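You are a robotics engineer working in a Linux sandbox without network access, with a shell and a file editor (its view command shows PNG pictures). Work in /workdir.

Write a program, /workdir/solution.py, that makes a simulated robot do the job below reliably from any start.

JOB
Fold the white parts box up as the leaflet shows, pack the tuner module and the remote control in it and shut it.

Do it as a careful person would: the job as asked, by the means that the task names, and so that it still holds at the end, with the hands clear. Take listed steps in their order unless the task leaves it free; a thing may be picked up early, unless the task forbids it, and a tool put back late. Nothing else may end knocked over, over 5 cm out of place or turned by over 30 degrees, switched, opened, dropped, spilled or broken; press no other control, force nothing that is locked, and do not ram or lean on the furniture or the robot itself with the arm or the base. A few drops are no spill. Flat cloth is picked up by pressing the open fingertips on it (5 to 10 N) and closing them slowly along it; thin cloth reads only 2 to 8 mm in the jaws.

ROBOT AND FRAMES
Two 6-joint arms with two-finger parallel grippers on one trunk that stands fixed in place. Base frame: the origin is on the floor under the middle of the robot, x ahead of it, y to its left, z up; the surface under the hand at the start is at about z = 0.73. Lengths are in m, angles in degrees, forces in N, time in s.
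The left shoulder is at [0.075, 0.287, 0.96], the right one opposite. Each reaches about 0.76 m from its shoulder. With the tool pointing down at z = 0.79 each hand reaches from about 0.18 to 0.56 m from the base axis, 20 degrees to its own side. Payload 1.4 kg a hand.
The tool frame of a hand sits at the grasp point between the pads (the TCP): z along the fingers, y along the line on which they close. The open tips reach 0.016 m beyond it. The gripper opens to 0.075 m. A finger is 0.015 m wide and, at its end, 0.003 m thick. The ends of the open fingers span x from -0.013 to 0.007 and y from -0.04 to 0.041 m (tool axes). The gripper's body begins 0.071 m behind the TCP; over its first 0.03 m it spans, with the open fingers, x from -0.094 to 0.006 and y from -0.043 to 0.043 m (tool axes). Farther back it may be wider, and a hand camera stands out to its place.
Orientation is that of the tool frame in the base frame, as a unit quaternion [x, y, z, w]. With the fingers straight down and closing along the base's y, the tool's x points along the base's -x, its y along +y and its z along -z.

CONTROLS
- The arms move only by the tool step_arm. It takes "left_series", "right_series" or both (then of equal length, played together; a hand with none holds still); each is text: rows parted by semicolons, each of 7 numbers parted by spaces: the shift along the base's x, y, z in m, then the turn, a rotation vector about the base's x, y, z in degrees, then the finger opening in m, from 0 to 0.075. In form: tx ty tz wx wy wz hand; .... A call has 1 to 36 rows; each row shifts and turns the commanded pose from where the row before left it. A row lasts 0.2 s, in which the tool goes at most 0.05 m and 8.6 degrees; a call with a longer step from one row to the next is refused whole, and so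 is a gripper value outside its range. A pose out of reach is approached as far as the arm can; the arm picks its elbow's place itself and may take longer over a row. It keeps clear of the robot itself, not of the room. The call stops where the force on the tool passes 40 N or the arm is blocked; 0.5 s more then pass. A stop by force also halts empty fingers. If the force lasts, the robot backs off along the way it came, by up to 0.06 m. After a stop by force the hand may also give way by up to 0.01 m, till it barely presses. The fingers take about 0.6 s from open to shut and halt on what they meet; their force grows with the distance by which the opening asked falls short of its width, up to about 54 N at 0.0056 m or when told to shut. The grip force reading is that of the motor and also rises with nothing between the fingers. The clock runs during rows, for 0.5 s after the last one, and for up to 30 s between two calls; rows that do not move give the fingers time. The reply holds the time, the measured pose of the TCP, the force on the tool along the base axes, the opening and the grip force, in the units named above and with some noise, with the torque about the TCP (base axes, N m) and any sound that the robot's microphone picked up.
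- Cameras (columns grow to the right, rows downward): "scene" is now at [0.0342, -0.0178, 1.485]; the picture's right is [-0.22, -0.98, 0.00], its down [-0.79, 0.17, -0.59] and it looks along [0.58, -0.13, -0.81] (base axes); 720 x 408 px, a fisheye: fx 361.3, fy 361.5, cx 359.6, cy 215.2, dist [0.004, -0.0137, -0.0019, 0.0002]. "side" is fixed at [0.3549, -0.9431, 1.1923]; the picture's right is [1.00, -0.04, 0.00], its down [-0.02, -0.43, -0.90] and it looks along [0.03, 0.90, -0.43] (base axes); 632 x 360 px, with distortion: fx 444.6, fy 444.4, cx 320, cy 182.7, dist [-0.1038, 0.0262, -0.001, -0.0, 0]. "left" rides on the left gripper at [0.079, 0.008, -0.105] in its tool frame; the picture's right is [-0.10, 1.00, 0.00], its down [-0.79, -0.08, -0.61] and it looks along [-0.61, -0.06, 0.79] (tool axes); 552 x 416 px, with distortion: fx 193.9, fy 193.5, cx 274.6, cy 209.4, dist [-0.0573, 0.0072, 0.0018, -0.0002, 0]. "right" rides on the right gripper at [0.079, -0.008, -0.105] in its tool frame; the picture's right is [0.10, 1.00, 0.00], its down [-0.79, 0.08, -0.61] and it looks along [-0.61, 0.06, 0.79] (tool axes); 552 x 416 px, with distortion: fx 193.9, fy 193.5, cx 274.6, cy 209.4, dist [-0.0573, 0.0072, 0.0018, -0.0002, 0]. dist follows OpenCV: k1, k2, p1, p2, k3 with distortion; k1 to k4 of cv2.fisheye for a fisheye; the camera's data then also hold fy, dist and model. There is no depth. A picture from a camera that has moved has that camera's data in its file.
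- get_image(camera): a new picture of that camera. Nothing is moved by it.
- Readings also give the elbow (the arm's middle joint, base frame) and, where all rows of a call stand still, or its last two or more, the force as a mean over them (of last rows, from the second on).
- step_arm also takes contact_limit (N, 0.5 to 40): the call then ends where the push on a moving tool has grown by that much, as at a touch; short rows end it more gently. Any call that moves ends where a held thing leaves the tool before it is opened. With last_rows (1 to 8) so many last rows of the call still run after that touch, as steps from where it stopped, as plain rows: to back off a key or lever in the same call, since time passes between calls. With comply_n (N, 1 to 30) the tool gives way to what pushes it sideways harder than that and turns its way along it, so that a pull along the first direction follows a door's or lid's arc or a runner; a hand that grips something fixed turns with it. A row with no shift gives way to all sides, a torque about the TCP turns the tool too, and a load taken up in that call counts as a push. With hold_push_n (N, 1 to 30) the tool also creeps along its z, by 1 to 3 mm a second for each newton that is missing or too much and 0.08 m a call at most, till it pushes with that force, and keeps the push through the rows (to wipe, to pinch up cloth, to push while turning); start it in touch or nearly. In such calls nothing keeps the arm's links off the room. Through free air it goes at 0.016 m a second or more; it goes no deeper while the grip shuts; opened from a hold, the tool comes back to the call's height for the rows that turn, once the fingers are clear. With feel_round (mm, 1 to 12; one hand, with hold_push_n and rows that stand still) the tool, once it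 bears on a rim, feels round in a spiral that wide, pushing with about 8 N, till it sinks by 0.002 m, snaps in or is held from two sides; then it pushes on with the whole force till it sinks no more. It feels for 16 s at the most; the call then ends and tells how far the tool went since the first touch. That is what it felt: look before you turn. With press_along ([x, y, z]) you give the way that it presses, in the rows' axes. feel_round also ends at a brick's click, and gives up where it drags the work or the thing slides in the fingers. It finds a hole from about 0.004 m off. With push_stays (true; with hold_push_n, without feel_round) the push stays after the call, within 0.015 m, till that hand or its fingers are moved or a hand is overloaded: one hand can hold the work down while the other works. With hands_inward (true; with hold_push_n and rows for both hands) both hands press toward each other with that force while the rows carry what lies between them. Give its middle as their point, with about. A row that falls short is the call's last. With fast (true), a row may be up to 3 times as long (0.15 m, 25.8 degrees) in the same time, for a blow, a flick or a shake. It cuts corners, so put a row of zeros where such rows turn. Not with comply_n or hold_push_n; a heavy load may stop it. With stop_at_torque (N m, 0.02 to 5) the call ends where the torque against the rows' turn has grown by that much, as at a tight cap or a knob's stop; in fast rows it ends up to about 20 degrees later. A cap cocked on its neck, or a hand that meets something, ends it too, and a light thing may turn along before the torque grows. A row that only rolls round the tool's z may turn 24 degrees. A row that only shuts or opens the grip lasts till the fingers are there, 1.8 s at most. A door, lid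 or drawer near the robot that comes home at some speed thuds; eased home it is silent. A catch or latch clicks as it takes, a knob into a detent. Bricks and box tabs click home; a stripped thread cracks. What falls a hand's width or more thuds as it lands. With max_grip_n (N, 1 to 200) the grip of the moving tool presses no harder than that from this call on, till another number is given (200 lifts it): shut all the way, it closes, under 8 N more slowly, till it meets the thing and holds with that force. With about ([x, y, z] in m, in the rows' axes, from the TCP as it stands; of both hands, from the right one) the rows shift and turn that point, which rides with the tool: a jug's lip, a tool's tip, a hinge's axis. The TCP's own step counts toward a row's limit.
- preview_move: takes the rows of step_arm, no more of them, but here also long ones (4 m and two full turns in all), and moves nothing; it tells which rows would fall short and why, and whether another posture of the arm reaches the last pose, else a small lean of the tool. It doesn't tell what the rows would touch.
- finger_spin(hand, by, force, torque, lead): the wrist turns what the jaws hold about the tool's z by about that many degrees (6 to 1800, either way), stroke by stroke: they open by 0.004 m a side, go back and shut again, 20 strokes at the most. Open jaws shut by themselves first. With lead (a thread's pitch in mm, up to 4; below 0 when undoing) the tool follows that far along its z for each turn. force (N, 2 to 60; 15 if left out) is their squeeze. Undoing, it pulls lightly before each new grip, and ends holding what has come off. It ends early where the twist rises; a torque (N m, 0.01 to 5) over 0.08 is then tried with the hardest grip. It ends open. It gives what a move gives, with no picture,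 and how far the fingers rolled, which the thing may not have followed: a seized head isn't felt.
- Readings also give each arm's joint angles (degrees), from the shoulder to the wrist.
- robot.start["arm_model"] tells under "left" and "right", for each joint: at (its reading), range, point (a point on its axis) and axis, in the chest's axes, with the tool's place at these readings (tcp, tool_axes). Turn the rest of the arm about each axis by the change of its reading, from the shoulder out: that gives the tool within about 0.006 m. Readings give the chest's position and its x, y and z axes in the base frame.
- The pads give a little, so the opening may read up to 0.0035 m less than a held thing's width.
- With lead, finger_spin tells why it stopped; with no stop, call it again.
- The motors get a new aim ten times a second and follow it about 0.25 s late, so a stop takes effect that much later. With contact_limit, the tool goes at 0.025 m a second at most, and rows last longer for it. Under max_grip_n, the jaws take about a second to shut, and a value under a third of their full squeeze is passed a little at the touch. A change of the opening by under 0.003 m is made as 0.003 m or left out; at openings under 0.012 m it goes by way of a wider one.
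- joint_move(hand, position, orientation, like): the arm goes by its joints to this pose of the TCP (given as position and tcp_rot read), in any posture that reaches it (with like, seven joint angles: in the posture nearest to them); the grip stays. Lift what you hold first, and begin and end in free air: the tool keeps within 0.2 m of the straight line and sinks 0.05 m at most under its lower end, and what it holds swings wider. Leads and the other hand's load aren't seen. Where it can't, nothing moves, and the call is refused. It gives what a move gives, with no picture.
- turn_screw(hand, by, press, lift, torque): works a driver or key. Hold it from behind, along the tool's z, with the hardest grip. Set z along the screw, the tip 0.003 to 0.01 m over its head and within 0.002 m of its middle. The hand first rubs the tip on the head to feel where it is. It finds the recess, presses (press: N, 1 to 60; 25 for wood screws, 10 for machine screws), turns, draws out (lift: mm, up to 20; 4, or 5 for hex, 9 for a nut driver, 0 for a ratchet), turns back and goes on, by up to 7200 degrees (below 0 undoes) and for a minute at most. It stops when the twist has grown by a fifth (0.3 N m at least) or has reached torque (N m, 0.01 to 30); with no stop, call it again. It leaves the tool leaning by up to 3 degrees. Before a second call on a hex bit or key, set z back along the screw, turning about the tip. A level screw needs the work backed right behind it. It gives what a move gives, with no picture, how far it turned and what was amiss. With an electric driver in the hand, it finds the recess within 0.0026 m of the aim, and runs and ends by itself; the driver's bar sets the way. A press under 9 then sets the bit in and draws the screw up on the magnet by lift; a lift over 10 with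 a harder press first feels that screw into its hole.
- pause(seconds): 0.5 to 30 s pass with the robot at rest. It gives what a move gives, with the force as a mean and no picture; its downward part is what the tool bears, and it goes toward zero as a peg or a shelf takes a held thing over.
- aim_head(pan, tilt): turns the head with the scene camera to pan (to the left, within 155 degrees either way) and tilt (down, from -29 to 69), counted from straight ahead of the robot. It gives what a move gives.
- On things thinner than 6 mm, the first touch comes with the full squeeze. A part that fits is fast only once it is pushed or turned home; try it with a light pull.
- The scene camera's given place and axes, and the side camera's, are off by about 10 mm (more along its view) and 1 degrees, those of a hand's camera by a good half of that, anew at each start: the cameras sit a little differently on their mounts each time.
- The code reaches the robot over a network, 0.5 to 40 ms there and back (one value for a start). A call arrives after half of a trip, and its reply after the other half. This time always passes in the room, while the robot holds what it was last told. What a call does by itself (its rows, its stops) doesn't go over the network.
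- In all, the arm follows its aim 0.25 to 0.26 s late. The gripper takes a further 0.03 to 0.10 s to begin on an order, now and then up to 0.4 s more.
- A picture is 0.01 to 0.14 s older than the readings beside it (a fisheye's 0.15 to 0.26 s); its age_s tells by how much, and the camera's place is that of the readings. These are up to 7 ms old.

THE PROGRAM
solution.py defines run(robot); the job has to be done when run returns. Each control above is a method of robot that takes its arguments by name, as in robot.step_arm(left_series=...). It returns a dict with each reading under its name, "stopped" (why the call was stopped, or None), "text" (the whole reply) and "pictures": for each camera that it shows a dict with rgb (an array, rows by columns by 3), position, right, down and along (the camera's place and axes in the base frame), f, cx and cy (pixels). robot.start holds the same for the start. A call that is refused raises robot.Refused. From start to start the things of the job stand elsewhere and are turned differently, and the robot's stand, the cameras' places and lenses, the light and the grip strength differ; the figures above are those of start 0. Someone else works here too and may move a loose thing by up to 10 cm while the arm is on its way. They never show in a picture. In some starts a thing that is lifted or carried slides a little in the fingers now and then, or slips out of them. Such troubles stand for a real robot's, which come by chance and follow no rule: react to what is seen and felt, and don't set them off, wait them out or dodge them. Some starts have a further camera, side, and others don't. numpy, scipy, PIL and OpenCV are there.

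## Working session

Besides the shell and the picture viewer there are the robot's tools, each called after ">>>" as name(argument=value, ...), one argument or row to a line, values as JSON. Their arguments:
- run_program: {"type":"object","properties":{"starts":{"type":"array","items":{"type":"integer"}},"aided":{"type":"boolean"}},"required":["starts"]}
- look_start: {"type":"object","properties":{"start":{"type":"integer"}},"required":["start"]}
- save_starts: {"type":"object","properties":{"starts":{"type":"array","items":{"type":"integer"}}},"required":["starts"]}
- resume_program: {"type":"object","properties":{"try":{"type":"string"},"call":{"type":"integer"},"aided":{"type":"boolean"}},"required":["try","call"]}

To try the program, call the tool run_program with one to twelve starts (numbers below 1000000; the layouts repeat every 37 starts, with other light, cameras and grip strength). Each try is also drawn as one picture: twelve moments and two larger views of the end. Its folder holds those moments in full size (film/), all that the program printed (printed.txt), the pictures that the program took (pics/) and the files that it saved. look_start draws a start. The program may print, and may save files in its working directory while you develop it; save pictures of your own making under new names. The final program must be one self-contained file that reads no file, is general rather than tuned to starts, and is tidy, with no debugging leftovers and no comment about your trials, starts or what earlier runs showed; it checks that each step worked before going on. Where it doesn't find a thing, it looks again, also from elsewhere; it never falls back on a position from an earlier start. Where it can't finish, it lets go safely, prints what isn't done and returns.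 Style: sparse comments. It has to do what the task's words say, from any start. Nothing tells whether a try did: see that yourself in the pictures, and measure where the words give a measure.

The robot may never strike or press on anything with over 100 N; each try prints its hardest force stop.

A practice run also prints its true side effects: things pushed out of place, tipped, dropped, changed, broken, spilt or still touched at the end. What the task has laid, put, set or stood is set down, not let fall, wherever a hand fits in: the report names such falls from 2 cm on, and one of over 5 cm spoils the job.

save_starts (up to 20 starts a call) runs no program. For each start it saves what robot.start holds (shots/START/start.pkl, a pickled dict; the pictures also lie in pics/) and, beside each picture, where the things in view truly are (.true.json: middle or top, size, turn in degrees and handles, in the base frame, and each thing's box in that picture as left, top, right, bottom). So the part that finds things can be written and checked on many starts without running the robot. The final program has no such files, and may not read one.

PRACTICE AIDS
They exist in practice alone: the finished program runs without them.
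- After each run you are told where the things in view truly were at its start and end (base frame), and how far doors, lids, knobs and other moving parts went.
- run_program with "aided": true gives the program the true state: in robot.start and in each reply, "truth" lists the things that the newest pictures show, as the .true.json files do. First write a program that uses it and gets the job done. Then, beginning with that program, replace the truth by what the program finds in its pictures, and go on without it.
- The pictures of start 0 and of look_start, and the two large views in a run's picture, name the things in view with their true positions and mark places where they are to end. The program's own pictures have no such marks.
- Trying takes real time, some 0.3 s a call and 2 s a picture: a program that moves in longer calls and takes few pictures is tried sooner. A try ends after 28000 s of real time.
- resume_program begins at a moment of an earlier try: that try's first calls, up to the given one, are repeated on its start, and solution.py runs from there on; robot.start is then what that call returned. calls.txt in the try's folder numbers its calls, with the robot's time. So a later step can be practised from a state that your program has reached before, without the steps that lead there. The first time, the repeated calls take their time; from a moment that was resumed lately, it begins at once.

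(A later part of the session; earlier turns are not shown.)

```bash
cd /workdir && cat src/h_pack.py src/i_lid.py src/z_debug.py
```

```text
# ---------------------------------------------------------------- packing

def grasping(spot, camera, tilt, opening, lean=0):
    R = rot(rot(Z * camera) @ X * lean) @ attitude(camera, camera, tilt)
    return Way(spot + Z * (2.5 + abs(sin(lean)) * opening / 2), R, TIP + X * 6 * np.sign(tilt), opening)


def taking(thing, key, opening=OPEN):
    turn, tilt, twist, off, lean = key[:5]
    return grasping(thing.p + rot(Z * (thing.yaw + turn)) @ X * off, thing.yaw + turn + twist, tilt, opening, lean)


def putting(box, thing, key, height=0.0, opening=Thing.width):
    return grasping(box.point(0, thing.place, CARD + height), box.yaw + key[5], key[1], opening)


def plan_put(rig, box, thing):
    card = box.standing()
    margin, option = best([Option(rig, hand, (turn, tilt), [putting(box, thing, (0, tilt, 0, 0, 0, turn), z) for z in (0, 75)], card)
                           for hand, turn, tilt in itertools.product(HANDS, (0, 180), (20, 5, 35))])
    return min(margin, (norm((card - thing.p)[:, :2], axis=1).min() - 62) / 40), option


def plan_pack(rig, box, thing):
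    """The grip, and the least height at which the thing can be carried to its place."""
    options, card, shadow = [], box.standing(), box.shadow()
    for hand, turn, put, tilt in itertools.product(HANDS, (0, 180), (0, 180), (20, 5, 35, -10)):
        key = turn, tilt, 0, 0, 0, put
        first, last = taking(thing, key), putting(box, thing, key)
        ends = min(Option(rig, hand, key, [first, first.moved(Z * 60)], shadow, spare=10).margin,
                   Option(rig, hand, key, [last, last.moved(Z * 60)], card).margin)
        for height in (76, 120, 170, card[:, 2].max() - TABLE + 20) if ends > 0 or not options else ():
            path = through(first.moved(Z * height).but(opening=Thing.width), last.moved(Z * height))
            option = Option(rig, hand, (*key, height), path[::2], card, abs(tilt - 20) / 40 + height / 100, spare=10)
            load = [way.p + rot(Z * azimuth(way.R[:, 0])) @ X * t for way in path for t in np.linspace(-0.5, 0.5, 6) * (thing.length - 30)]
            option.limit(ends, (cdist(np.add(load, Z * 14), card).min() - 23) / 6)
            options.append(option)
    return best(options)


def plan_fetch(rig, box, thing):
    """A grip on a thing that is too far or too awkward to pack, and a nearer place to slide it to."""
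    options, card = [], np.r_[box.cloud(), box.shadow()]
    for hand, turn, tilt, twist, off, lean in itertools.product(
            HANDS, (0, 180), (20, 35, 45, -10), (0, -20, 20, -35, 35), (0, thing.length / 2 - 20), (0, -8, 8)):
        first = taking(thing, (turn, tilt, twist, off, lean))
        cost = abs(tilt - 20) / 100 + abs(twist) / 70 + off / 150 + abs(lean) / 20
        options.append(Option(rig, hand, (turn, tilt, twist, off, lean), [first, first.moved(Z * 35)], card, cost, spare=10))
    margin, option = best(options)
    hand, first = option.hand, taking(thing, option.key, Thing.width)
    home, goals = vec(400, 330 if hand == 'left' else -330, TABLE), []
    for way, length, turn in itertools.product(range(0, 360, 30), (25, 60, 100, 140), (0, -25, 25)):
        last = first.moved(rot(Z * way) @ X * length).but(R=rot(Z * turn) @ first.R)
        path = line(first, last, 4)
        load = np.array([w.p + rot(Z * azimuth(w.R[:, 0])) @ X * (option.key[3] + t * thing.length) for w in path for t in (-0.4, 0, 0.4)])
        goal = Option(rig, hand, (way, length, turn), path, card, norm(last.p - home) / 50 + abs(wrap(azimuth(last.R[:, 0]) - 180)) / 60, spare=10)
        goal.limit(0.4, (rig.table.room(load) - 25) / 15, (cdist(load, card) - 30) / 15, (load[:, 0] - rig.table.edge - 25) / 15)
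        goals.append(goal)
    room, goal = best(goals)
    return min(margin, room), option, goal


def sight(rig, thing, shot, centre, span):
    name, picture, q, balls = shot
    found = thing.seek(rig.belief.camera(name, picture, q), rig.box, balls, rig.table.edge, centre, span)
    note_thing(rig, thing, name, found)  #D
    return found


def locate(rig, thing):
    """Looks for a thing all over the table, from one viewpoint after another."""
    for pan, name in ((0, 'scene'), (None, 'left'), (None, 'right'), (None, 'scene'), (30, 'scene'), (-30, 'scene')):
        rig.park() if pan is None else rig.stand_back(pan)
        if sight(rig, thing, rig.shot(name), vec(450, 0, TABLE), 680):
            return
    raise Trouble(f'the {thing.name} was not found')


def take(rig, thing, option):
    """Grips a thing, looking again and again on the way down. Gives up if it no longer lies as planned."""
    hand, key, arm, planned = option.hand, option.key, rig.arms[option.hand], copy.copy(thing)
    rig.park()
    rig.travel({hand: taking(thing, key).moved(Z * 75)})
    for span, lower in ((130, 32), (130, 24), (40, None)):
        rig.rest(hand)
        last = thing.p
        if not sight(rig, thing, rig.shot(hand), thing.p, span):
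            raise Trouble(f'the {thing.name} is not where it was')
        if norm(thing.p - planned.p) > 50 or abs(thing.yaw - planned.yaw) > 20 or lower is None and norm(thing.p - last) > 25:
            rig.go(hand, arm.way.moved(Z * max(TABLE + 75 - arm.way.p[2], 0)))
            return False
        way = taking(thing, key)
        if lower == 32:
            rig.go(hand, way.moved(Z * 60), way.moved(Z * lower))
        elif lower:
            rig.go(hand, way.moved(Z * lower), way.moved(Z * 8), way, way.but(force=-Z * 3), way.but(force=-Z * 6))
            here = arm.here()
            note(rig, hand, 'touched')  #D
            finger = Y * OPEN / 2 * -np.sign(here.R[2, 1])
            rig.belief.touch(hand, arm.q, here.tip + finger, TABLE)
            here = arm.here()
            rig.go(hand, here, here.moved(Z * 4))
    rig.go(hand, way.moved(Z * 1), way)
    rig.play({hand: [taking(thing, key, 0.0)] * 7}, max_grip_n=30)
    note(rig, hand, 'grasped')  #D
    if not 12 < arm.width < 50:
        raise Trouble(f'the grip missed the {thing.name}')
    rig.carrying = hand, arm.way
    return True


def set_down(rig, hand, way, opening):
    width = rig.arms[hand].width
    rig.go(hand, way.moved(Z * 4), way, way.but(force=-Z * 4))
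    note(rig, hand, 'put')  #D
    held, rig.carrying, free = rig.arms[hand].width > 12, None, way.but(opening=min(max(opening, width + 7), OPEN))
    rig.play({hand: [free] * 3 + line(free, free.moved(Z * 80), 5)}, max_grip_n=200)
    return held


def fetch(rig, thing):
    margin, option, goal = plan_fetch(rig, rig.box, thing)
    note(rig, None, 'FETCH', option.hand, option.key, goal.key, round(margin, 2))  #D
    if margin < 0:
        raise Trouble(f'the {thing.name} is out of reach')
    if take(rig, thing, option):
        (way, length, turn), first = goal.key, rig.arms[option.hand].way
        last = first.moved(rot(Z * way) @ X * length).but(R=rot(Z * turn) @ first.R)
        rig.play({option.hand: line(first, last, 10)})
        set_down(rig, option.hand, last, OPEN)
        thing.yaw = azimuth(-last.R[:, 0])
        thing.p = (last.p + rot(Z * thing.yaw) @ X * -option.key[3]) * (1, 1, 0) + Z * TABLE
        if not sight(rig, thing, rig.shot(option.hand), thing.p, 80):
            raise Trouble(f'the {thing.name} is not where it was put')


def pack(rig, thing, _):
    rig.table.things = [lying for lying in rig.table.things if lying is not thing]
    for _ in range(5):
        margin, option = plan_pack(rig, rig.box, thing)
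        note(rig, None, 'PACK', option.hand, option.key, round(margin, 2))  #D
        if margin < 0.15:
            fetch(rig, thing)
        elif take(rig, thing, option):
            break
    else:
        raise Trouble(f'the {thing.name} could not be taken')
    hand, key, height = option.hand, option.key, option.key[6]
    rig.watch()

    def over(height):
        return putting(rig.box, thing, key, height, 0.0)
    rig.go(hand, rig.arms[hand].way.moved(Z * height), over(height), over(76))
    rig.look(hand)
    if rig.arms[hand].width < 12:
        raise Trouble(f'the {thing.name} slipped out')
    rig.go(hand, over(70), over(25))
    thing.packed = set_down(rig, hand, over(0), 0)
    rig.park(hand)
    note(rig, None, 'packed', thing.packed, fmt((vec(*D.things[thing.name]['centre']) * 1000 - Shape(*D.pose, {}).origin) @ Shape(*D.pose, {}).axes))  #D


# ---------------------------------------------------------------- the lid

FLOOR = [(x, y, CARD) for y in (10, -10, 30, -28) for x in (0, -35, 35)]


def back_push(angle):
    """The force at the back wall's top that holds it at this angle."""
    return STIFF * 193 * (12 + 0.47 * angle) / 58


def lifting(box, key, back, lid, opening=0.0, off=0.0, load=0.0):
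    """A wing between the fingers."""
    (wing, slant, side, _), box = key, box.folded({'back': back, 'lid': lid})
    k, wall, s = NAMES.index(wing), NAMES.index('back'), corner(wing)[0]
    z = box.R[k] @ (-s * cos(slant), -sin(slant), 0)
    x = box.R[k] @ (-s * sin(slant), cos(slant), 0) * side
    spot, force = box.on(k, vec(s * 117, 215 - slant / 2, CARD / 2)) - z * off, box.R[wall, :, 2] * load * back_push(back)
    torque = np.cross(box.on(wall, vec(s * 92, 129.7, 0)) - spot, force)
    return Way(spot, np.c_[x, np.cross(z, x), z], TIP, opening, force, torque)


def plan_lift(rig, box):
    workers, card = [], box.standing(family('back'))
    for hand, *key in itertools.product(HANDS, ('right wing', 'left wing'), (15, 35, 50), (1, -1), (78, 68, 58)):
        top = key[3]
        states = [(0, 0, 30, 50), (10, top - 10), (top + 5, -5, 0, 0, 1), (36, top - 36, 30, 70)]
        option = Option(rig, hand, key, [lifting(box, key, *state) for state in states], card, (78 - top) / 30)
        option.limit(Option(rig, hand, key, [lifting(box, key, 0, 0, 30)], box.standing([key[0]])).margin)
        workers.append(option)
    return with_holder(rig, box, workers, FLOOR, box.folded({'back': 83}).standing())


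def lift_lid(rig, worker, holder):
    """Works both creases of the lid by one wing, till a finger can get under it."""
    hand, key, top = worker.hand, worker.key, worker.key[3]

    def way(*state):
        return lifting(rig.box, key, *state)
    rig.park(hand)
    hold(rig, holder)
    rig.approach(hand, way(rig.box.angles['back'], rig.box.angles['lid'], 30, 70))
    first = rig.box.angles['back'], rig.box.angles['lid'], 0, 0, 0
    bent, upright, last = (10, top - 10, 0, 0, 0), (top + 5, -5, 0, 0, 1), (36, top - 36, 0, 0, 0)
    rig.go(hand, way(*first[:2], 30, 35), way(*first[:2], 30))
    rig.play({hand: [way(*first)] * 3 + [way(*state) for state in between(first, bent, count=10)] + [way(*bent)] * 15})
    note(rig, hand, 'bent')  #D
    rig.play({hand: [way(*state) for state in between(bent, upright, count=12)]})
    note(rig, hand, 'upright')  #D
    rig.call('pause', seconds=5)
    free = way(*last[:2], 30)
    rig.play({hand: [way(*state) for state in between(upright, last, count=8)] + [free] * 3 + line(free, way(*last[:2], 30, 70), 4)})
    note(rig, hand, 'let go')  #D
    rig.belief.doubt(SLOTS['box'], (3, 3, 1.5))
    rig.belief.expect('back', top * 0.21, 4)
    rig.belief.expect('lid', top * 0.2, 7)
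    rig.look(hand)
    rig.park(hand)
    release(rig, holder.hand)


def raising(box, key, back, lid, load=0.0, off=0.0, most=70):
    """Shut fingers behind the back wall's top, the hand low enough to stay under the lid."""
    lean = np.clip(120 - back - lid, 40, most)
    way = nudging(box.folded({'back': back, 'lid': lid}), 'back', key, 126, lean, 0.0, load * back_push(back), facing=-1)
    return way.moved(box.way(0, off, off / 4 + (70 - most) * 3))


def plan_raise(rig, box):
    states = [(20, 15, 0, 160, 40), (20, 15, 0, 130), (20, 15), (60, 15, 1), (90, 15, 1.4)]
    workers = [Option(rig, hand, key, [raising(box, key, *state) for state in states], [], abs(key[0]) / 100 + abs(key[2]) / 60)
               for hand in HANDS for key in NUDGES]
    return with_holder(rig, box, workers, FLOOR, box.folded({'back': 90, 'lid': 22}).standing())


def raise_back(rig, worker, holder):
    """Holds the back wall upright till its crease has set."""
    hand, key = worker.hand, worker.key

    def way(*state):
        return raising(rig.box, key, *state)
    rig.park(hand)
    hold(rig, holder)
    rig.approach(hand, way(rig.box.angles['back'], rig.box.angles['lid'], 0, 160, 40))
    back, lid = rig.box.angles['back'], rig.box.angles['lid']
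    rig.go(hand, *(way(back, lid, 0, off) for off in (130, 60, 30, 15, 6)))
    note(rig, hand, 'under')  #D
    rig.play({hand: [way(*state) for state in between((back, lid, 0), (back + 15, lid, 1), (75, lid, 1), (90, lid, 1.4), count=5)]})
    note(rig, hand, 'raised')  #D
    rig.call('pause', seconds=15)
    rig.play({hand: [way(*state) for state in between((90, lid, 1.4, 0), (48, lid, 0, 0), (48, lid, 0, 110), count=8)]})
    note(rig, hand, 'away')  #D
    rig.belief.doubt(SLOTS['box'], (3, 3, 1.5))
    rig.belief.expect('back', 46, 4)
    rig.belief.expect('lid', lid + 5, 7)
    rig.look(hand)
    release(rig, holder.hand)


def shutting(box, key, back, lid, ahead=0.0, torque=0.0):
    """A fingertip on the lid that pushes forward with a given force, and down as hard as this torque takes."""
    lean, reach = np.interp(back + lid, (70, 125, 150), (50, 28, 18)), np.interp(lid, (25, 55), (47, 50))
    way = nudging(box.folded({'back': back, 'lid': lid}), 'lid', key, 129.7 + reach, lean, facing=-1)
    return way.but(force=box.way(0, -ahead, -max((torque / reach - ahead * cos(lid)) / max(sin(lid), 0.7), 0)))


def stopping(box, key, off=0.0, push=0.0):
    """Shut fingers at the outside of the front wall."""
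    return nudging(box, 'front', key, -119, 32, 0.0, push).moved(box.way(0, -off))


def tucking(box, key, lid, flap, load=0.0, off=0.0):
    """The side of a finger against the flap's edge, pushing it toward the lid's crease."""
    box = box.folded({'back': 90, 'lid': lid, 'flap': flap})
    way = nudging(box, 'flap', key, 312, np.interp(flap, (60, 108), (0, 17)))
    push = load * STIFF * 175 * (12 + 0.47 * flap) / (133 * 49.6 * sin(flap))
    return way.but(tip=vec(-4, way.tip[1] * 3.8, -2), force=(box.point(0, 71.5, 70) - way.p) * push).moved(box.way(0, -off))


def closing(box, key, lid, push=0.0):
    """The hand that tucked the flap, now on the lid's front."""
    return nudging(box.folded({'back': 90, 'lid': lid}), 'lid', key, 240, 20, 0.0, push)


def felt_lid(box, arm):
    """The lid's angle, from where a fingertip lies on it."""
    _, y, z = (arm.here().p - box.origin) @ box.axes
    return azimuth((z - 59.7, 71.5 - y)) + np.degrees(CARD / 2 / np.hypot(z - 59.7, 71.5 - y))


def plan_lid(rig, box):
    states = [(48, 15), (88, 35, 2, 70), (90, 58, 3, 200), (90, 78, 4, 700)]
    found = [(-np.inf, -9, None, None)]
    for hand in HANDS:
        workers = [Option(rig, hand, key, [shutting(box, key, *state) for state in states], [], abs(key[2]) / 60)
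                   for key in NUDGES if key[0] == 0]
        helpers = [Option(rig, other(hand), key, [stopping(box, key), tucking(box, key, 58, 50, 0, 30),
                                                  tucking(box, key, 58, 110, 1), closing(box, key, 90, 10)], [], abs(key[2]) / 60)
                   for key in NUDGES if key[0] == 0]
        found.append(best_pair(workers, helpers))
    return max(found, key=lambda f: f[0])[1:]


def shut_lid(rig, worker, second):
    """One hand brings the lid over, close to its crease, so that the back wall is up before the wings come down.
    The other keeps the box from sliding, and then tucks in the flap, whose spring is what holds the lid shut."""
    hand, helper, key = worker.hand, second.hand, second.key

    def entry(off):
        return shutting(rig.box, worker.key, rig.box.angles['back'], rig.box.angles['lid']).moved(rig.box.way(0, off, off / 4))
    rig.approach(helper, stopping(rig.box, key, 15).moved(Z * 50))
    rig.go(helper, stopping(rig.box, key, 10), stopping(rig.box, key, 3), stopping(rig.box, key))
    rig.approach(hand, entry(100))
    rig.go(hand, entry(40), entry(20), entry(10), entry(3))
    box, back, lid = rig.box, rig.box.angles['back'], rig.box.angles['lid']
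    states = between((back, lid, 0, 0), (max(back, 70), max(lid, 27), 1, 45), (88, max(lid, 35), 1.8, 70),
                     (90, max(lid, 48), 2, 105), (90, 58, 1.8, 125), (90, 58, 0.8, 110), count=6)
    rig.play({hand: [shutting(box, worker.key, *state) for state in states],
              helper: [stopping(box, key, 0, state[2] * 0.5) for state in states]})
    note(rig, hand, 'over', fmt([felt_lid(box, rig.arms[hand])]))  #D
    rig.belief.expect('back', 62, 5)
    rig.belief.expect('lid', 40, 12)
    if felt_lid(box, rig.arms[hand]) < 45:
        raise Trouble('the wings did not go into the box')
    flap = box.angles['flap']
    rig.go(helper, stopping(box, key, 8), stopping(box, key, 55).moved(Z * 15), tucking(box, key, 58, flap, 0, 35),
           tucking(box, key, 58, flap, 0, 15), tucking(box, key, 58, flap, 0, 5))
    note(rig, helper, 'ready')  #D
    states = [(58, flap, 0), (58, flap + 12, 0.7), (58, 85, 1), (57, 110, 1.15), (58, 110, 1.15)]
    for a, b in zip(states, states[1:]):
        rig.play({helper: [tucking(box, key, *state) for state in between(a, b, count=6)],
                  hand: [shutting(box, worker.key, 90, lid, 0.8 + 2 * load, 110 + 70 * load) for lid, _, load in between(a, b, count=6)]})
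        note(rig, helper, fmt(b)); note(rig, hand, '')  #D
    for state in (64, 3.7, 350), (70, 4, 500), (76, 4, 650):
        rig.play({hand: line(rig.arms[hand].way, shutting(box, worker.key, 90, *state), 5)})
        note(rig, hand, fmt(state), fmt([felt_lid(box, rig.arms[hand])])); note(rig, helper, '')  #D
    free = tucking(box, key, 58, 110, 0, 20).moved(Z * 5)
    rig.play({helper: line(rig.arms[helper].way, free, 6), hand: line(rig.arms[hand].way, shutting(box, worker.key, 90, 80, 1.5, 220), 6)})
    note(rig, hand, 'tucked', fmt([felt_lid(box, rig.arms[hand])]))  #D
    rig.belief.expect('flap', 62, 8)
    if felt_lid(box, rig.arms[hand]) < 75:
        raise Trouble('the flap did not go into the box')
    rig.go(helper, free.moved(box.way(0, -10, 50)), closing(box, key, 65), closing(box, key, 74))
    rig.play({helper: [closing(box, key, lid) for lid in np.linspace(76, 90, 8)],
              hand: line(rig.arms[hand].way, shutting(box, worker.key, 90, 88, 2, 200), 8)})
    for push in (1, 2, 3, 4.5, 6, 8):
        if felt_lid(box, rig.arms[helper]) < 90.5:
            rig.go(helper, closing(box, key, 92, push))
    note(rig, helper, 'shut', fmt([felt_lid(box, rig.arms[helper])]))  #D
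    rig.call('pause', seconds=15)
    release(rig, hand)
    release(rig, helper)
    note(rig, helper, 'both off')  #D
    for name, angle, sigma in (('back', 88, 2), ('lid', 88, 10), ('flap', 86, 2), ('right back ear', 92, 2), ('left back ear', 92, 2)):
        rig.belief.expect(name, angle, sigma)
    rig.park(hand)
    rig.park(helper)
    rig.call('pause', seconds=5)
    rig.look(helper)


# ================================================================ debugging
import os, pickle, sys, time
np.set_printoptions(precision=1, suppress=True, linewidth=200)
TRUE = {'front wall': 'front', 'wall top': 'top', 'inner wall': 'inner', 'back wall': 'back', 'lid flap': 'flap',
        'right lid wing': 'right wing', 'left lid wing': 'left wing'}
class D: calls = 0; angles = {}; pose = None; things = {}; shown = {}; cheat = True; tilt = 0; t0 = time.time(); z = 0
def short(n): return ''.join(w[0].upper() for w in n.split()[:-1]) + n.split()[-1]
def fmt(v, d=0): return ' '.join('%.*f' % (d, x) for x in v)
def take_truth(reply):
    for t in reply.get('truth') or []:
        n = t['name'][16:]; n = TRUE.get(n, n)
        if t['name'] == 'white parts box': D.pose = vec(t['centre'][0] * 1000, t['centre'][1] * 1000, t['yaw']); D.tilt = t['tilt']; D.z = t['centre'][2] * 1000 - 731
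        elif t['name'].startswith('white parts box') and 'now' in t: D.angles[n] = t['now']
        else: D.things[t['name']] = t
def note(rig, hand, *words):
    out = [D.calls, *words]
    if hand:
        a = rig.arms[hand]; b = rig.box; w = a.here(); J = jacobian(hand, a.q, a.way.tip)[:3]; W = 1 / (FRICTION * STIFFNESS + 30)
        F = np.linalg.lstsq(np.r_[J.T * W[:, None], np.eye(3) / 20], np.r_[STIFFNESS * (inverse(hand, *a.command) - a.q) * W, ZERO], rcond=None)[0]
        out += ['|', hand[0], 'tip', fmt((w.p - b.origin) @ b.axes), 'err', fmt((w.p - a.way.p) @ b.axes), 'F', fmt(F @ b.axes), 'g %.1f' % a.width]
        if rig.arms[other(hand)].way.force.any() and rig.reply[other(hand) + '_force'][2] < 9: out += ['HOLD', rig.reply[other(hand) + '_force'][2]]
    ch = {n: v for n, v in D.angles.items() if abs(v - D.shown.get(n, 0)) > 1.5}; D.shown.update(ch)
    out += ['|', *('%s %.0f' % (short(n), v) for n, v in ch.items())]
    if D.pose is not None:
        d = D.pose - D.shown.get('pose', D.pose); d[2] = wrap(d[2])
        if abs(d).max() > 2 or D.tilt > 1.5: out += ['| box moved', fmt(d), 'tilt %.0f' % D.tilt]
        if abs(d).max() > 2 or 'pose' not in D.shown: D.shown['pose'] = D.pose
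    print(' '.join(map(str, out)).replace('np.float64', '').replace("'", ''))
def save(rig):
    os.makedirs('st', exist_ok=True)
    if rig.table and not os.path.exists('table.pkl'): pickle.dump(rig.table, open('table.pkl', 'wb'))
    pickle.dump(({'lying': rig.table.things if rig.table else [], **{k: v for k, v in vars(rig).items() if k not in ('robot', 'reply', 'table')}}, {k: v for k, v in vars(D).items() if k[0] != '_'}), open('st/%d.pkl' % D.calls, 'wb'))
_call, _attempt, _rest, _glance, _picture = Rig.call, Rig.attempt, Rig.rest, Rig.glance, Rig.picture
def call(rig, control, **kw):
    r = _call(rig, control, **kw); D.calls += 1; take_truth(r)
    extra = [l[:170] for l in r['text'].split('\n') if 'left_position' in r and not l.startswith(('left_', 'right_', 'time', 'chest', 'head', 'left joints', 'right joints', 'stops so far'))]
    if extra: print('  ', D.calls, '>>', extra, [fmt(r[h + '_force']) for h in HANDS] if r['stopped'] else '')
    return r
def attempt(rig, *a, **k): r = _attempt(rig, *a, **k); save(rig); return r
def rest(rig, hand): _rest(rig, hand); save(rig)
def picture(rig, name):
    cam = _picture(rig, name); c = copy.copy(cam); del c.red, c.blue, c.grey, c.light, c.warmth
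    pickle.dump(dict(cam=c, name=name, q={h: a.q for h, a in rig.arms.items()}, width={h: a.width for h, a in rig.arms.items()}, belief=rig.belief, balls=rig.blockers(name), angles=dict(D.angles), pose=D.pose, things=D.things), open('p_%03d_%s.pkl' % (D.calls, name), 'wb'))
    D.last = cam; return cam
def glance(rig, shot, *a, **kw):
    name = shot[0]; found = _glance(rig, shot, *a, **kw)
    if D.pose is None: return found
    d = rig.belief.x[18:21] - D.pose; d[2] = wrap(d[2]); A = rig.box.angles
    bad = {short(n): '%.0f/%.0f' % (A[n], v) for n, v in D.angles.items() if abs(A[n] - v) > 5.5 and n not in ('top', 'inner')}
    if abs(A['top'] + A['inner'] - D.angles.get('top', 0) - D.angles.get('inner', 0)) > 6: bad['roll'] = '%.0f+%.0f' % (A['top'], A['inner'])
    if not found or bad or abs(d[:2]).max() > 12 or abs(d[2]) > 4 or name == 'scene':
        print('  ', D.calls, 'VISION', name, found, '%.2f' % rig.belief.share, fmt(d, 1), bad)
    return found
def note_route(rig, hand, ways):
    arm = rig.arms[hand]; cloud = rig.box.cloud(); gaps = []
    for w in ways:
        b = arm_balls(hand, arm.joints(w) + arm.error, w.opening)
        gaps.append([(cdist(b[:, :3], cloud).min(1) - b[:, 3]).min(), (rig.table.room(b[:, :3]) - b[:, 3]).min() if rig.table else 99, gap(b, rig.arms[other(hand)].balls())])
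    gaps = np.array(gaps)
    if gaps.min() < 12: print('  ', D.calls, 'ROUTE', hand, 'gaps', fmt(gaps.min(0)), 'at', gaps.argmin(0), 'of', len(gaps))
def note_thing(rig, th, name, found):
    T = D.things.get(th.name)
    if T and th.p is not None:
        e = (th.p - vec(*T['centre']) * 1000) @ rot(Z * (T['yaw'] + 90))
        print('  ', D.calls, 'SEEN', th.name[:6], name, found, '%.2f' % th.score, 'at', fmt(th.p[:2]), 'err', fmt(e[:2]), '%.0f' % (wrap(2 * (th.yaw - T['yaw'] - 90)) / 2), 'z %.0f tilt %.0f' % (T['centre'][2] * 1000 - 738, T['tilt']))
    else: print('  ', D.calls, 'SEEN', th.name[:6], name, found, '%.2f' % th.score)
Rig.call, Rig.attempt, Rig.rest, Rig.glance, Rig.picture = call, attempt, rest, glance, picture
class Loader(pickle.Unpickler):
    def find_class(self, module, name): return globals()[name] if name in ('Belief', 'Arm', 'Way', 'Camera', 'Option', 'Thing', 'Shape', 'Table', 'TopView') else super().find_class(module, name)
def load(f): return Loader(open(f, 'rb')).load()
def begin(robot, state=None):
    sys.stdout = open('log.txt', 'w', buffering=1)
    import types; sys.modules.setdefault(Rig.__module__, types.SimpleNamespace(**globals()))
    if not state:
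        take_truth(robot.start); return Rig(robot)
    rig = Rig.__new__(Rig); rig.carrying = None; rig.heard = ''; a, d = load('/workdir/runs/%s/st/%d.pkl' % state); vars(rig).update(a)
    rig.table = load('/workdir/runs/%s/table.pkl' % state[0]); rig.table.things = rig.lying; del rig.lying
    for k, v in d.items(): setattr(D, k, v)
    rig.robot, rig.reply = robot, robot.start; take_truth(robot.start)
    for arm in rig.arms.values(): arm.read(robot.start)
    return rig

def overlay(cam, shape, balls, scale=2):
    e = Outline(cam, shape, balls, (180, 570)); off, found = e.measure(cam, 2); im = cv2.resize(cam.rgb[..., ::-1], None, fx=scale, fy=scale, interpolation=cv2.INTER_CUBIC).copy()
    for p, o, f in zip(e.at, off, found): cv2.circle(im, tuple(np.round((p + 0.5) * scale - 0.5).astype(int).tolist()), 1, (0, 200, 0) if f and abs(o) < 1.2 else (255, 100, 0) if f else (0, 0, 255), -1)
    return im

def carry_on(robot, state, name, stop=None):
    rig = begin(robot, state); going = False
    try:
        for g, group in enumerate(stages(rig.first, rig.things)):
            for k, st in enumerate(group):
                going |= name in st.name
                if going:
                    perform(rig, group[k:], k == 0 and g > 0)
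                    if stop and stop in st.name: return
    except Trouble as e: print('STOPPED', e); let_go(rig)
    note(rig, None, 'END', {short(n): v for n, v in D.angles.items()})
def offline(run, call):
    rig = Rig.__new__(Rig); a, d = load('/workdir/runs/%s/st/%d.pkl' % (run, call)); vars(rig).update(a)
    rig.table = load('/workdir/runs/%s/table.pkl' % run); rig.table.things = rig.lying
    for k, v in d.items(): setattr(D, k, v)
    return rig
```

```bash
cd /workdir && ls runs | tail -12; ls runs/063_start47; cut -c1-330 runs/063_start47/printed.txt | head -90
```

```text
061_start71
062_start37
062_start41
062_start71
063_start37
063_start47
063_start49
063_start50
063_start55
063_start63
063_start68
063_start71
calls.txt
film
film.png
log.txt
p_004_scene.pkl
p_006_left.pkl
p_007_right.pkl
p_010_right.pkl
p_013_right.pkl
p_019_right.pkl
p_022_right.pkl
p_028_right.pkl
p_031_right.pkl
p_037_right.pkl
p_040_right.pkl
p_046_right.pkl
p_049_right.pkl
p_053_left.pkl
p_058_left.pkl
p_063_right.pkl
p_067_left.pkl
p_072_left.pkl
p_078_left.pkl
p_083_left.pkl
p_086_left.pkl
p_089_left.pkl
p_095_left.pkl
p_098_left.pkl
p_104_left.pkl
p_107_left.pkl
p_113_left.pkl
p_116_left.pkl
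p_117_scene.pkl
p_123_left.pkl
p_127_right.pkl
p_131_left.pkl
p_136_left.pkl
p_141_right.pkl
p_145_left.pkl
p_156_scene.pkl
p_160_right.pkl
p_164_left.pkl
p_171_left.pkl
p_177_left.pkl
p_181_right.pkl
p_192_scene.pkl
p_196_left.pkl
p_200_right.pkl
p_213_scene.pkl
p_217_left.pkl
p_221_right.pkl
p_234_scene.pkl
p_238_left.pkl
p_242_right.pkl
p_253_scene.pkl
p_257_left.pkl
p_261_right.pkl
p_273_scene.pkl
p_277_left.pkl
p_281_right.pkl
p_292_scene.pkl
pics
printed.txt
solution.py
st
table.pkl
```

```bash
cd /workdir && cut -c1-260 runs/063_start47/log.txt | head -100
```

```text
   4 VISION scene True 0.87 1.7 9.8 0.2 {}
7 table ((200.0), (650.0)) |
   7 SEEN tuner  scene True 0.82 at 332 395 err -6 5 -3 z 0 tilt 0
   7 SEEN remote scene True 0.70 at 594 -272 err -14 -10 -2 z 0 tilt 0
7 == bend up the right side (right, 45, 1, 12) 1.20 at 455 23 144 |
   10 VISION right True 0.78 -15.0 -16.2 -2.0 {}
   13 VISION right True 0.80 -14.9 -16.4 -1.9 {}
17 pinch from 0 inset 11 top 53 end 63 wait 0.0 | r tip 85 46 72 err -1 1 -3 F 1 1 5 g 75.1 | Rside 21
   19 VISION right True 0.83 -13.2 -15.6 -1.8 {}
   22 VISION right True 0.80 -13.6 -16.1 -1.9 {}
26 pinch from 21 inset 14 top 77 end 57 wait 0.0 | r tip 83 46 72 err 0 1 -3 F 1 1 5 g 74.8 | Rside 31
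   28 VISION right True 0.84 -13.0 -15.0 -1.6 {}
   31 VISION right True 0.80 -13.3 -15.6 -1.6 {}
35 pinch from 32 inset 18 top 94 end 48 wait 0.0 | r tip 77 46 73 err -1 1 -2 F 1 1 3 g 75.1 | Rside 41
   37 VISION right True 0.81 -14.4 -14.6 -1.5 {}
   40 VISION right True 0.76 -14.8 -15.1 -1.5 {}
44 pinch from 42 inset 24 top 150 end 16 wait 0.0 | r tip 33 47 75 err 1 2 -0 F 0 0 1 g 75.1 | Rside 65
   46 VISION right True 0.82 -13.3 -14.6 -1.3 {}
46 == crease the right side (left, 0, -90, 5, 0) (right, -55 50 3, -90, 10, -45) 1.00 at 443 18 145 |
   49 VISION right True 0.80 -12.6 -13.9 -0.7 {}
   53 VISION left True 0.72 -8.0 -17.5 -1.8 {}
55 pressed | l tip 57 1 29 err -2 1 -0 F -4 0 -14 g 0.0 | RFear -38 Rside 150 RBear -38
56 up | l tip 118 -0 90 err 1 -0 0 F 1 -1 4 g 0.0 | RFear -17 Rside 88 RBear -17
   58 VISION left True 0.76 -8.1 -17.3 -1.8 {'RFear': '-8/-17', 'Rside': '78/88', 'RBear': '-8/-17'}
60 == crease the right side (left, 0, 90, 5, 0) (right, -55 50 3, -90, 25, -90) 1.00 at 448 16 144 |
   63 VISION right True 0.86 -8.2 -17.1 -1.8 {'RBear': '-8/-17'}
   67 VISION left True 0.76 -7.7 -16.7 -1.9 {'RBear': '-8/-17'}
69 pressed | l tip 54 3 23 err -4 3 -6 F -3 -0 -11 g 0.0 | RFear -61 Rside 156 RBear -61 | box moved -1 -3 0 tilt 0
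70 up | l tip 116 -1 90 err -1 -1 -0 F 0 1 3 g 0.0 | RFear -30 Rside 92 RBear -30
   72 VISION left True 0.75 -7.4 -17.2 -2.0 {'RFear': '-10/-30', 'Rside': '82/92', 'RBear': '-8/-30'}
74 SHIFT 449 15 144 -> 398 20 179 left (right side, 0, -1, 0, 1) 0.6 |
   78 VISION left True 0.76 -6.6 -18.0 -2.1 {'RFear': '-15/-30', 'RBear': '-16/-30'}
80 shifted | l tip 97 -0 35 err -1 -0 -1 F 0 0 1 g 2.3 | Rside 87 | box moved -53 6 35 tilt 0
   83 VISION left True 0.83 -5.0 -16.2 -2.4 {}
83 == bend up the left side (left, 45, 1, 25) 1.19 at 398 22 179 |
   86 VISION left True 0.82 -2.4 -18.4 -2.8 {}
   89 VISION left True 0.71 -2.0 -18.0 -2.9 {}
93 pinch from -0 inset 11 top 52 end 63 wait 0.0 | l tip -86 -45 74 err 0 -0 -1 F -0 -0 3 g 74.8 | Lside 16
   95 VISION left True 0.83 -0.4 -17.3 -2.8 {}
   98 VISION left True 0.66 -1.1 -17.4 -2.7 {}
102 pinch from 15 inset 12 top 69 end 59 wait 0.0 | l tip -84 -47 71 err 1 -2 -4 F -0 -0 4 g 74.8 | Lside 28 | box moved -3 -1 1 tilt 0
   104 VISION left True 0.83 0.5 -16.0 -3.2 {}
   107 VISION left True 0.70 -0.0 -16.3 -3.2 {}
111 pinch from 28 inset 16 top 86 end 53 wait 0.0 | l tip -79 -46 72 err 1 -1 -3 F -0 -0 3 g 74.2 | Lside 37
   113 VISION left True 0.78 0.5 -15.7 -3.1 {}
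   116 VISION left False 0.58 0.5 -15.7 -3.1 {}
   117 VISION scene True 0.81 -4.5 -20.5 -3.6 {}
   117 VISION left True 0.59 -4.4 -20.5 -3.6 {}
121 pinch from 37 inset 21 top 150 end 14 wait 0.0 | l tip -35 -44 73 err 1 1 -2 F -0 -0 0 g 74.8 | Lside 63
   123 VISION left True 0.80 -6.0 -21.0 -3.5 {}
123 == crease the left side (left, 0, 45, -10, -25) (right, 50 100 3, -90, 10, -90) 1.00 at 394 16 178 |
   127 VISION right True 0.85 -5.0 -20.9 -3.2 {}
   131 VISION left True 0.84 -4.8 -21.0 -3.2 {}
133 pressed | l tip -60 -5 22 err -2 -5 -7 F 4 0 -11 g 0.0 | Lside 144 LBear -16 LFear -16
134 up | l tip -117 -1 84 err 2 -1 -6 F 0 -1 3 g 0.0 | Lside 84 LBear -4 LFear -4
   136 VISION left True 0.85 -4.7 -21.0 -3.3 {}
138 == fold in the right front ear (left, -1, 41, 3, 0) (right, 0 50 3, -50, 10, -90) 1.00 at 395 16 179 |
   141 VISION right True 0.80 -4.2 -20.8 -3.2 {}
   145 VISION left True 0.66 -3.4 -21.3 -3.4 {}
   146 >> ['stopped in row 11 (left hand): the force on the tool passed its limit at 40 N (the readings are from after the stop); the commanded pose is now the measured one'] ['1 1 -1', '0 -1 2']
Trying again to fold in the right front ear: a move was cut short: stopped in row 11 (left hand): the force on the tool passed its limit at 40 N (the readings are from after the stop); the commanded pose is now the measured one.
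   156 VISION scene True 0.88 -5.7 -20.6 -2.6 {}
156 == fold in the right front ear (left, 1, 15, 3, -20) (right, 0 50 3, -50, 10, -90) 1.00 at 397 14 178 | RFear -24 | box moved 3 -2 -1 tilt 0
   160 VISION right True 0.79 -5.6 -20.5 -2.6 {}
   164 VISION left True 0.70 -5.5 -20.3 -2.6 {'RFear': '-18/-24'}
165 cracked | l tip 53 -81 23 err -6 5 2 F 0 1 -1 g 44.9 | RFear 73
167 top | l tip 77 -38 20 err 0 -5 -4 F -0 2 -2 g 27.3 | RFear 152 Rside 82
169 up | l tip 31 -94 82 err -0 -1 -3 F 0 -0 1 g 57.4 | RFear 90
   171 VISION left True 0.74 -6.6 -18.1 -1.6 {}
173 == fold in the right back ear (right, -1, 41, 3, 0) (left, 0 -50 3, 90, 10, 90) 1.00 at 397 15 178 |
   177 VISION left True 0.82 -6.3 -18.4 -1.6 {}
   181 VISION right True 0.78 -6.5 -19.0 -1.6 {}
   182 >> ['stopped in row 12 (right hand): the force on the tool passed its limit at 43 N (the readings are from after the stop); the commanded pose is now the measured one'] ['2 -1 0', '1 -0 4']
Trying again to fold in the right back ear: a move was cut short: stopped in row 12 (right hand): the force on the tool passed its limit at 43 N (the readings are from after the stop); the commanded pose is now the measured one.
   192 VISION scene True 0.75 -6.2 -20.4 -1.7 {}
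192 == fold in the right back ear (right, -1, 30, 12, 0) (left, 0 -50 3, 50, 10, 90) 1.00 at 398 14 178 | RBear -23
   196 VISION left True 0.86 -6.0 -20.7 -1.8 {}
   200 VISION right True 0.81 -6.1 -20.8 -1.8 {}
   201 >> ["right hand out of reach, approached as far as the arm can: row 7 (row 7: the arm would meet the robot's body; short by 0.01 m and 0.0 degrees)"] 
Trying again to fold in the right back ear: a move was cut short: out of reach.
   203 >> ["stopped in row 5 (right hand): the arm was blocked (arm near the robot's body); the commanded pose is now the measured one"] ['2 -1 0', '-1 -1 2']
   213 VISION scene True 0.76 -7.8 -20.8 -1.8 {}
213 == fold in the right back ear (right, -1, 41, 12, 0) (left, 0 -50 3, 50, 10, 90) 1.00 at 398 13 178 | Rside 80 | box moved 3 -1 -1 tilt 0
   217 VISION left True 0.86 -7.7 -21.0 -1.8 {}
   221 VISION right True 0.78 -7.7 -21.0 -1.8 {}
   222 >> ["right hand out of reach, approached as far as the arm can: row 8 (row 8: the arm would meet the robot's body; short by 0.014 m and 0.0 degrees)"] 
Trying again to fold in the right back ear: a move was cut short: out of reach.
   224 >> ["stopped in row 5 (right hand): the arm was blocked (arm near the robot's body); the commanded pose is now the measured one"] ['2 -1 0', '0 -0 2']
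   234 VISION scene True 0.74 -8.5 -22.0 -1.9 {'RBear': '-17/-23'}
234 == fold in the right back ear (right, -1, 41, 3, -20) (left, 0 -50 3, 50, 10, 90) 1.00 at 399 13 178 | Rside 83
   238 VISION left True 0.87 -8.4 -22.1 -1.9 {}
   242 VISION right True 0.72 -8.4 -22.3 -1.9 {}
   243 >> ['stopped in row 11 (right hand): the force on the tool passed its limit at 40 N (the readings are from after the stop); the commanded pose is now the measured one'] ['3 -2 1', '-0 0 2']
Trying again to fold in the right back ear: a move was cut short: stopped in row 11 (right hand): the force on the tool passed its limit at 40 N (the readings are from after the stop); the commanded pose is now the measured one.
   253 VISION scene True 0.75 -8.2 -22.3 -2.9 {'RBear': '-17/-23'}
253 == fold in the right back ear (right, -1, 41, 3, 20) (left, 0 -50 3, 90, 10, 90) 1.00 at 399 13 178 |
   257 VISION left True 0.85 -8.2 -22.2 -2.9 {}
   261 VISION right True 0.84 -8.2 -22.2 -2.9 {}
   262 >> ["right hand out of reach, approached as far as the arm can: row 7 (row 7: the arm would meet the robot's body; short by 0.01 m and 0.0 degrees)"] 
Trying again to fold in the right back ear: a move was cut short: out of reach.
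```

```bash
cd /workdir && grep -nE "^ *(146|182|243)\b" runs/063_start47/calls.txt | cut -c1-1500; cat src/a_arm.py src/b_box.py
```

```text
146:146 260.0 s step_arm
182:182 338.0 s step_arm
243:243 442.9 s step_arm
"""Folds the parts box, packs the tuner module and the remote control in it and shuts it.

Lengths are in mm, angles in degrees, forces in N. The box frame has its origin under the middle
of the base, X toward the right side, Y toward the lid and Z up.
"""
import copy
import functools
import itertools
import re

import cv2
import numpy as np
from numpy.linalg import norm
from scipy.ndimage import map_coordinates
from scipy.optimize import least_squares
from scipy.spatial.distance import cdist
from scipy.spatial.transform import Rotation

HANDS = ('left', 'right')
TABLE = 730.0
X, Y, Z = np.eye(3)
ZERO = np.zeros(3)


class Trouble(Exception):
    pass


def vec(*v):
    return np.array(v, float)


def sin(a):
    return np.sin(np.radians(a))


def cos(a):
    return np.cos(np.radians(a))


def rot(v):
    return cv2.Rodrigues(np.radians(v))[0]


def rotvec(R):
    return Rotation.from_matrix(R).as_rotvec(degrees=True)


def azimuth(v):
    return np.degrees(np.arctan2(v[1], v[0]))


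def wrap(a):
    return (a + 180) % 360 - 180


def dot(a, b):
    return (a * b).sum(-1)


def other(hand):
    return HANDS[hand == 'left']


# ---------------------------------------------------------------- arms

LOW = vec(-148, -88, 2, -88, 2, -118)
HIGH = vec(173, 118, 175, 88, 178, 118)
STIFFNESS = np.radians(vec(80, 80, 80, 10, 10, 10)) * 1000
FRICTION = vec(0.27, 0.78, 0.5, 0.33, 0.43, 0.42)
DOWN = np.diag([-1.0, 1, -1])
OPEN = 75.0
TIP = vec(0, 0, 15)


def chain(hand, q):
    """Points on the six joint axes, the axes, and the pose of the tool."""
    s = 1 if hand == 'right' else -1
    root = vec(60, -s * 300, 960)
    R = rot(Z * s * q[0])
    pitch = R[:, 1]
    points = [root, root + R @ (20, 0, 0)]
    for turn, link in zip(q[1:4], ((0, 0, 264), (-60, 0, 245), (0, 0, 74))):
        R = R @ rot(Y * turn)
        points.append(points[-1] + R @ link)
    sway = R[:, 0] * s
    R = R @ rot(X * s * (q[4] - 90)) @ rot(Z * s * q[5])
    axes = [Z * s, pitch, pitch, pitch, sway, R[:, 2] * s]
    return np.array(points + points[-1:]), np.array(axes), points[-1] + R @ (44, 0, 166), R


def forward(hand, q):
    return chain(hand, q)[2:]


def inverse(hand, p, R):
    """The joint angles for a pose, or for the outstretched arm where it is too far."""
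    s = 1 if hand == 'right' else -1
    cross = p - R @ (44, 0, 166) - (60, -s * 300, 960)
    yaw = azimuth(cross)
    L = rot(-Z * yaw) @ R
    pitch = azimuth((L[2, 2], L[0, 2])) % 360
    out, up = np.hypot(*cross[:2]) - 20 - 74 * sin(pitch), cross[2] - 74 * cos(pitch)
    fore = np.hypot(245, 60)
    c = np.clip((out ** 2 + up ** 2 - 264 ** 2 - fore ** 2) / (2 * 264 * fore), -1, 0.997)
    bend = np.degrees(np.arccos(c))
    shoulder = azimuth((up, out)) - azimuth((264 + fore * c, fore * sin(bend)))
    elbow = bend + azimuth((245, 60))
    sway = np.degrees(np.arcsin(np.clip(-L[1, 2], -1, 1)))
    return vec(s * yaw, shoulder, elbow, pitch - shoulder - elbow, 90 + s * sway, s * azimuth((L[1, 1], L[1, 0])))


def jacobian(hand, q, tip=ZERO):
    points, axes, p, R = chain(hand, q)
    return np.c_[np.cross(axes, p + R @ tip - points), axes].T


def hand_shape():
    """Balls that cover a gripper: place, radius, and which finger they ride on. The camera comes last."""
    balls = []
    for z, r, xs in ((11, 4, (2, -2)), (3, 5, (1, -7)), (-8, 7, (0, -10, -17)), (-22, 9, (-2, -16, -29)),
                     (-40, 11, (-4, -24, -44)), (-58, 13, (-7, -30, -55, -78))):
        balls += [(x, s * r * 0.8, z, r, s) for x in xs for s in (1, -1)]
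    balls += [(x, y, -76, 14, 0) for x in (-8, -44, -80) for y in (-32, 0, 32)]
    balls += [(-44, 0, z, 35, 0) for z in (-105, -135, -165)] + [(-86, 0, -98, 17, 0)]
    balls += [(x, 0, -122, 10, 0) for x in (5, 25, 45, 65)] + [(88, 0, -119, 24, 0)]
    return np.array(balls, float)


HAND = hand_shape()
BARE = len(HAND) - 5


def hand_balls(p, R, opening):
    return np.c_[p + (HAND[:, :3] + np.outer(HAND[:, 4], Y * opening / 2)) @ R.T, HAND[:, 3]]


def arm_balls(hand, q, opening):
    """The hand, then five balls on the upper arm, then the forearm and the wrist."""
    (_, shoulder, elbow, wrist, cross, _), axes, p, R = chain(hand, q)
    u = np.linspace(0, 1, 7)[:, None]
    root = elbow + rot(axes[1] * (q[1] + q[2])) @ (np.cross(axes[1], Z) * -60 + Z * 30)
    motor = cross - np.outer((40, 68), axes[4] * axes[0][2])
    links = np.r_[shoulder + (elbow - shoulder) * u[2:], root + (wrist - root) * u, motor]
    return np.r_[hand_balls(p, R, opening), np.c_[links, [42] * 5 + [52, 54, 54, 48, 40, 38, 48, 35, 40]]]


def gap(a, b):
    return (cdist(a[:, :3], b[:, :3]) - a[:, 3:] - b[:, 3]).min()


def chest_gap(balls):
    ahead, off = balls[:, 0] - 180, np.maximum(820 - balls[:, 2], balls[:, 2] - 890)
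    return (np.hypot(np.maximum(ahead, 0), np.maximum(off, 0)) - balls[:, 3]).min()


def attitude(camera, toward=0, tilt=0):
    """Fingers down, the camera's side toward one azimuth and the hand's top tilted toward another."""
    return rot(rot(Z * toward) @ Y * tilt) @ rot(Z * (camera + 180)) @ DOWN


# ---------------------------------------------------------------- the box

CARD = 3.0


def cut_blank():
    """For each panel: its parent, a point on its crease, the crease's axis and its outline when flat."""
    panels = {}

    def add(name, parent, pivot, axis, corners):
        c = np.array(corners, float)
        if np.sum(c[:, 0] * np.roll(c[:, 1], -1) - c[:, 1] * np.roll(c[:, 0], -1)) < 0:
            c = c[::-1]
        panels[name] = (parent, vec(*pivot, CARD / 2), axis, c)

    def both(half):
        return half + [(-x, y) for x, y in half[::-1]]

    add('base', None, (0, 0), X, both([(96.5, -71.5), (96.5, 71.5)]))
    add('front', 'base', (0, -71.5), -X, both([(96.5, -129.6), (96.5, -71.5)]))
    add('top', 'front', (0, -129.6), -X, both([(94, -136.4), (94, -129.6)]))
    add('inner', 'top', (0, -136.4), -X,
        both([(37, -193), (37, -195.7), (68, -195.7), (68, -193), (91.1, -193), (94, -136.4)]))
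    add('back', 'base', (0, 71.5), X, both([(96.5, 71.5), (96.5, 129.7)]))
    add('lid', 'back', (0, 129.7), X, both([(92, 129.7), (92, 262.6)]))
    add('flap', 'lid', (0, 262.6), X, both([(87.6, 262.6), (75.6, 312.2)]))
    ear = np.array([(99.2, 68.3), (152.8, 68.3), (152.8, 108), (142.6, 128.4), (99.2, 128.4)])
    wing = np.array([(92, 134.3), (106, 140.1), (116.4, 148.8), (130, 167.2), (142.1, 190.9), (142.1, 236.4),
                     (92, 256.4)])
    side = np.array([(96.5, -68.3), (154.7, -68.3), (154.7, 68.3), (96.5, 68.3)])
    for s, tag in ((1, 'right '), (-1, 'left ')):
        add(tag + 'side', 'base', (s * 96.5, 0), -Y * s, side * (s, 1))
        add(tag + 'front ear', tag + 'side', (s * 126, -68.3), -X, ear * (s, -1))
        add(tag + 'back ear', tag + 'side', (s * 126, 68.3), X, ear * (s, 1))
        add(tag + 'wing', 'lid', (s * 92, 213), -Y * s, wing * (s, 1))
    return panels


PANELS = cut_blank()
NAMES = list(PANELS)


def family(name):
    """A panel and all that hang on it."""
    found = [name]
    for child, (parent, *_) in PANELS.items():
        if parent in found:
            found.append(child)
    return found


def within(corners, points):
    (x0, y0), (x1, y1) = corners.T[:, :, None], np.roll(corners, -1, 0).T[:, :, None]
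    x, y = points[:, 0], points[:, 1]
    return (((y0 > y) != (y1 > y)) & (x < x0 + (x1 - x0) * (y - y0) / (y1 - y0 + 1e-9))).sum(0) % 2 == 1


def sample_blank():
    rim, fill = [], []
    grid = np.array(list(itertools.product(range(-160, 161, 10), range(-200, 320, 10))), float)
    for k, (*_, corners) in enumerate(PANELS.values()):
        fill += [(*p, CARD / 2, k) for p in grid[within(corners, grid)]]
        for a, b in zip(corners, np.roll(corners, -1, 0)):
            count = round(norm(b - a) / 6)
            out = np.cross((*(b - a), 0), Z) / norm(b - a)
            rim += [(*(a + (b - a) * (i + 0.5) / count), CARD / 2, *out, k) for i in range(count)]
    rim = np.array(rim)
    cut = ~np.any([within(panel[3], rim[:, :3] + rim[:, 3:6]) for panel in PANELS.values()], 0)
    fill = np.r_[fill, rim[:, [0, 1, 2, 6]]]
    return rim[:, :3], rim[:, 3:6], rim[:, 6].astype(int), cut, fill[:, :3], fill[:, 3].astype(int)


RIM, RIM_OUT, RIM_PANEL, RIM_CUT, FILL, FILL_PANEL = sample_blank()
HANGS = np.array([[child in family(name) for name in NAMES[1:]] for child in NAMES])


class Shape:
    """The box at some place in the base frame, with its creases at some angles."""

    def __init__(self, x, y, yaw, angles):
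        self.origin, self.yaw, self.axes, self.angles = vec(x, y, TABLE), yaw, rot(Z * yaw), dict(angles)
        R, t = [self.axes], [self.origin]
        for name in NAMES[1:]:
            parent, pivot, axis, _ = PANELS[name]
            k, turn = NAMES.index(parent), rot(axis * angles.get(name, 0.0))
            R.append(R[k] @ turn)
            t.append(R[k] @ (pivot - turn @ pivot) + t[k])
        self.R, self.t = np.array(R), np.array(t)

    def folded(self, angles):
        return Shape(*self.origin[:2], self.yaw, {**self.angles, **angles})

    def point(self, x, y, z=0.0):
        return self.origin + self.axes @ (x, y, z)

    def way(self, x, y, z=0.0):
        return self.axes @ (x, y, z)

    def on(self, panel, points):
        return np.einsum('...ij,...j->...i', self.R[panel], points) + self.t[panel]

    def cloud(self, without=()):
        keep = ~np.isin(FILL_PANEL, [NAMES.index(name) for name in without])
        return self.on(FILL_PANEL[keep], FILL[keep])

    def standing(self, without=()):
        points = self.cloud(without)
        return points[points[:, 2] > TABLE + 6]

    def shadow(self, without=()):
        """What stands and all below it, for a hand that comes from above."""
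        points = np.concatenate([self.standing(without) - Z * drop for drop in range(0, 240, 30)])
        return points[points[:, 2] > TABLE + 6]

    def hits(self, eye, rays):
        """For each panel and ray, how far the ray goes to meet it."""
        far = np.full((len(NAMES), len(rays)), np.inf)
        for k, name in enumerate(NAMES):
            e, d = (eye - self.t[k]) @ self.R[k], rays @ self.R[k]
            t = (CARD / 2 - e[2]) / (d[:, 2] + 1e-12)
            hit = (t > 0) & within(PANELS[name][3], e + d * t[:, None])
            far[k, hit] = t[hit]
        return far
```

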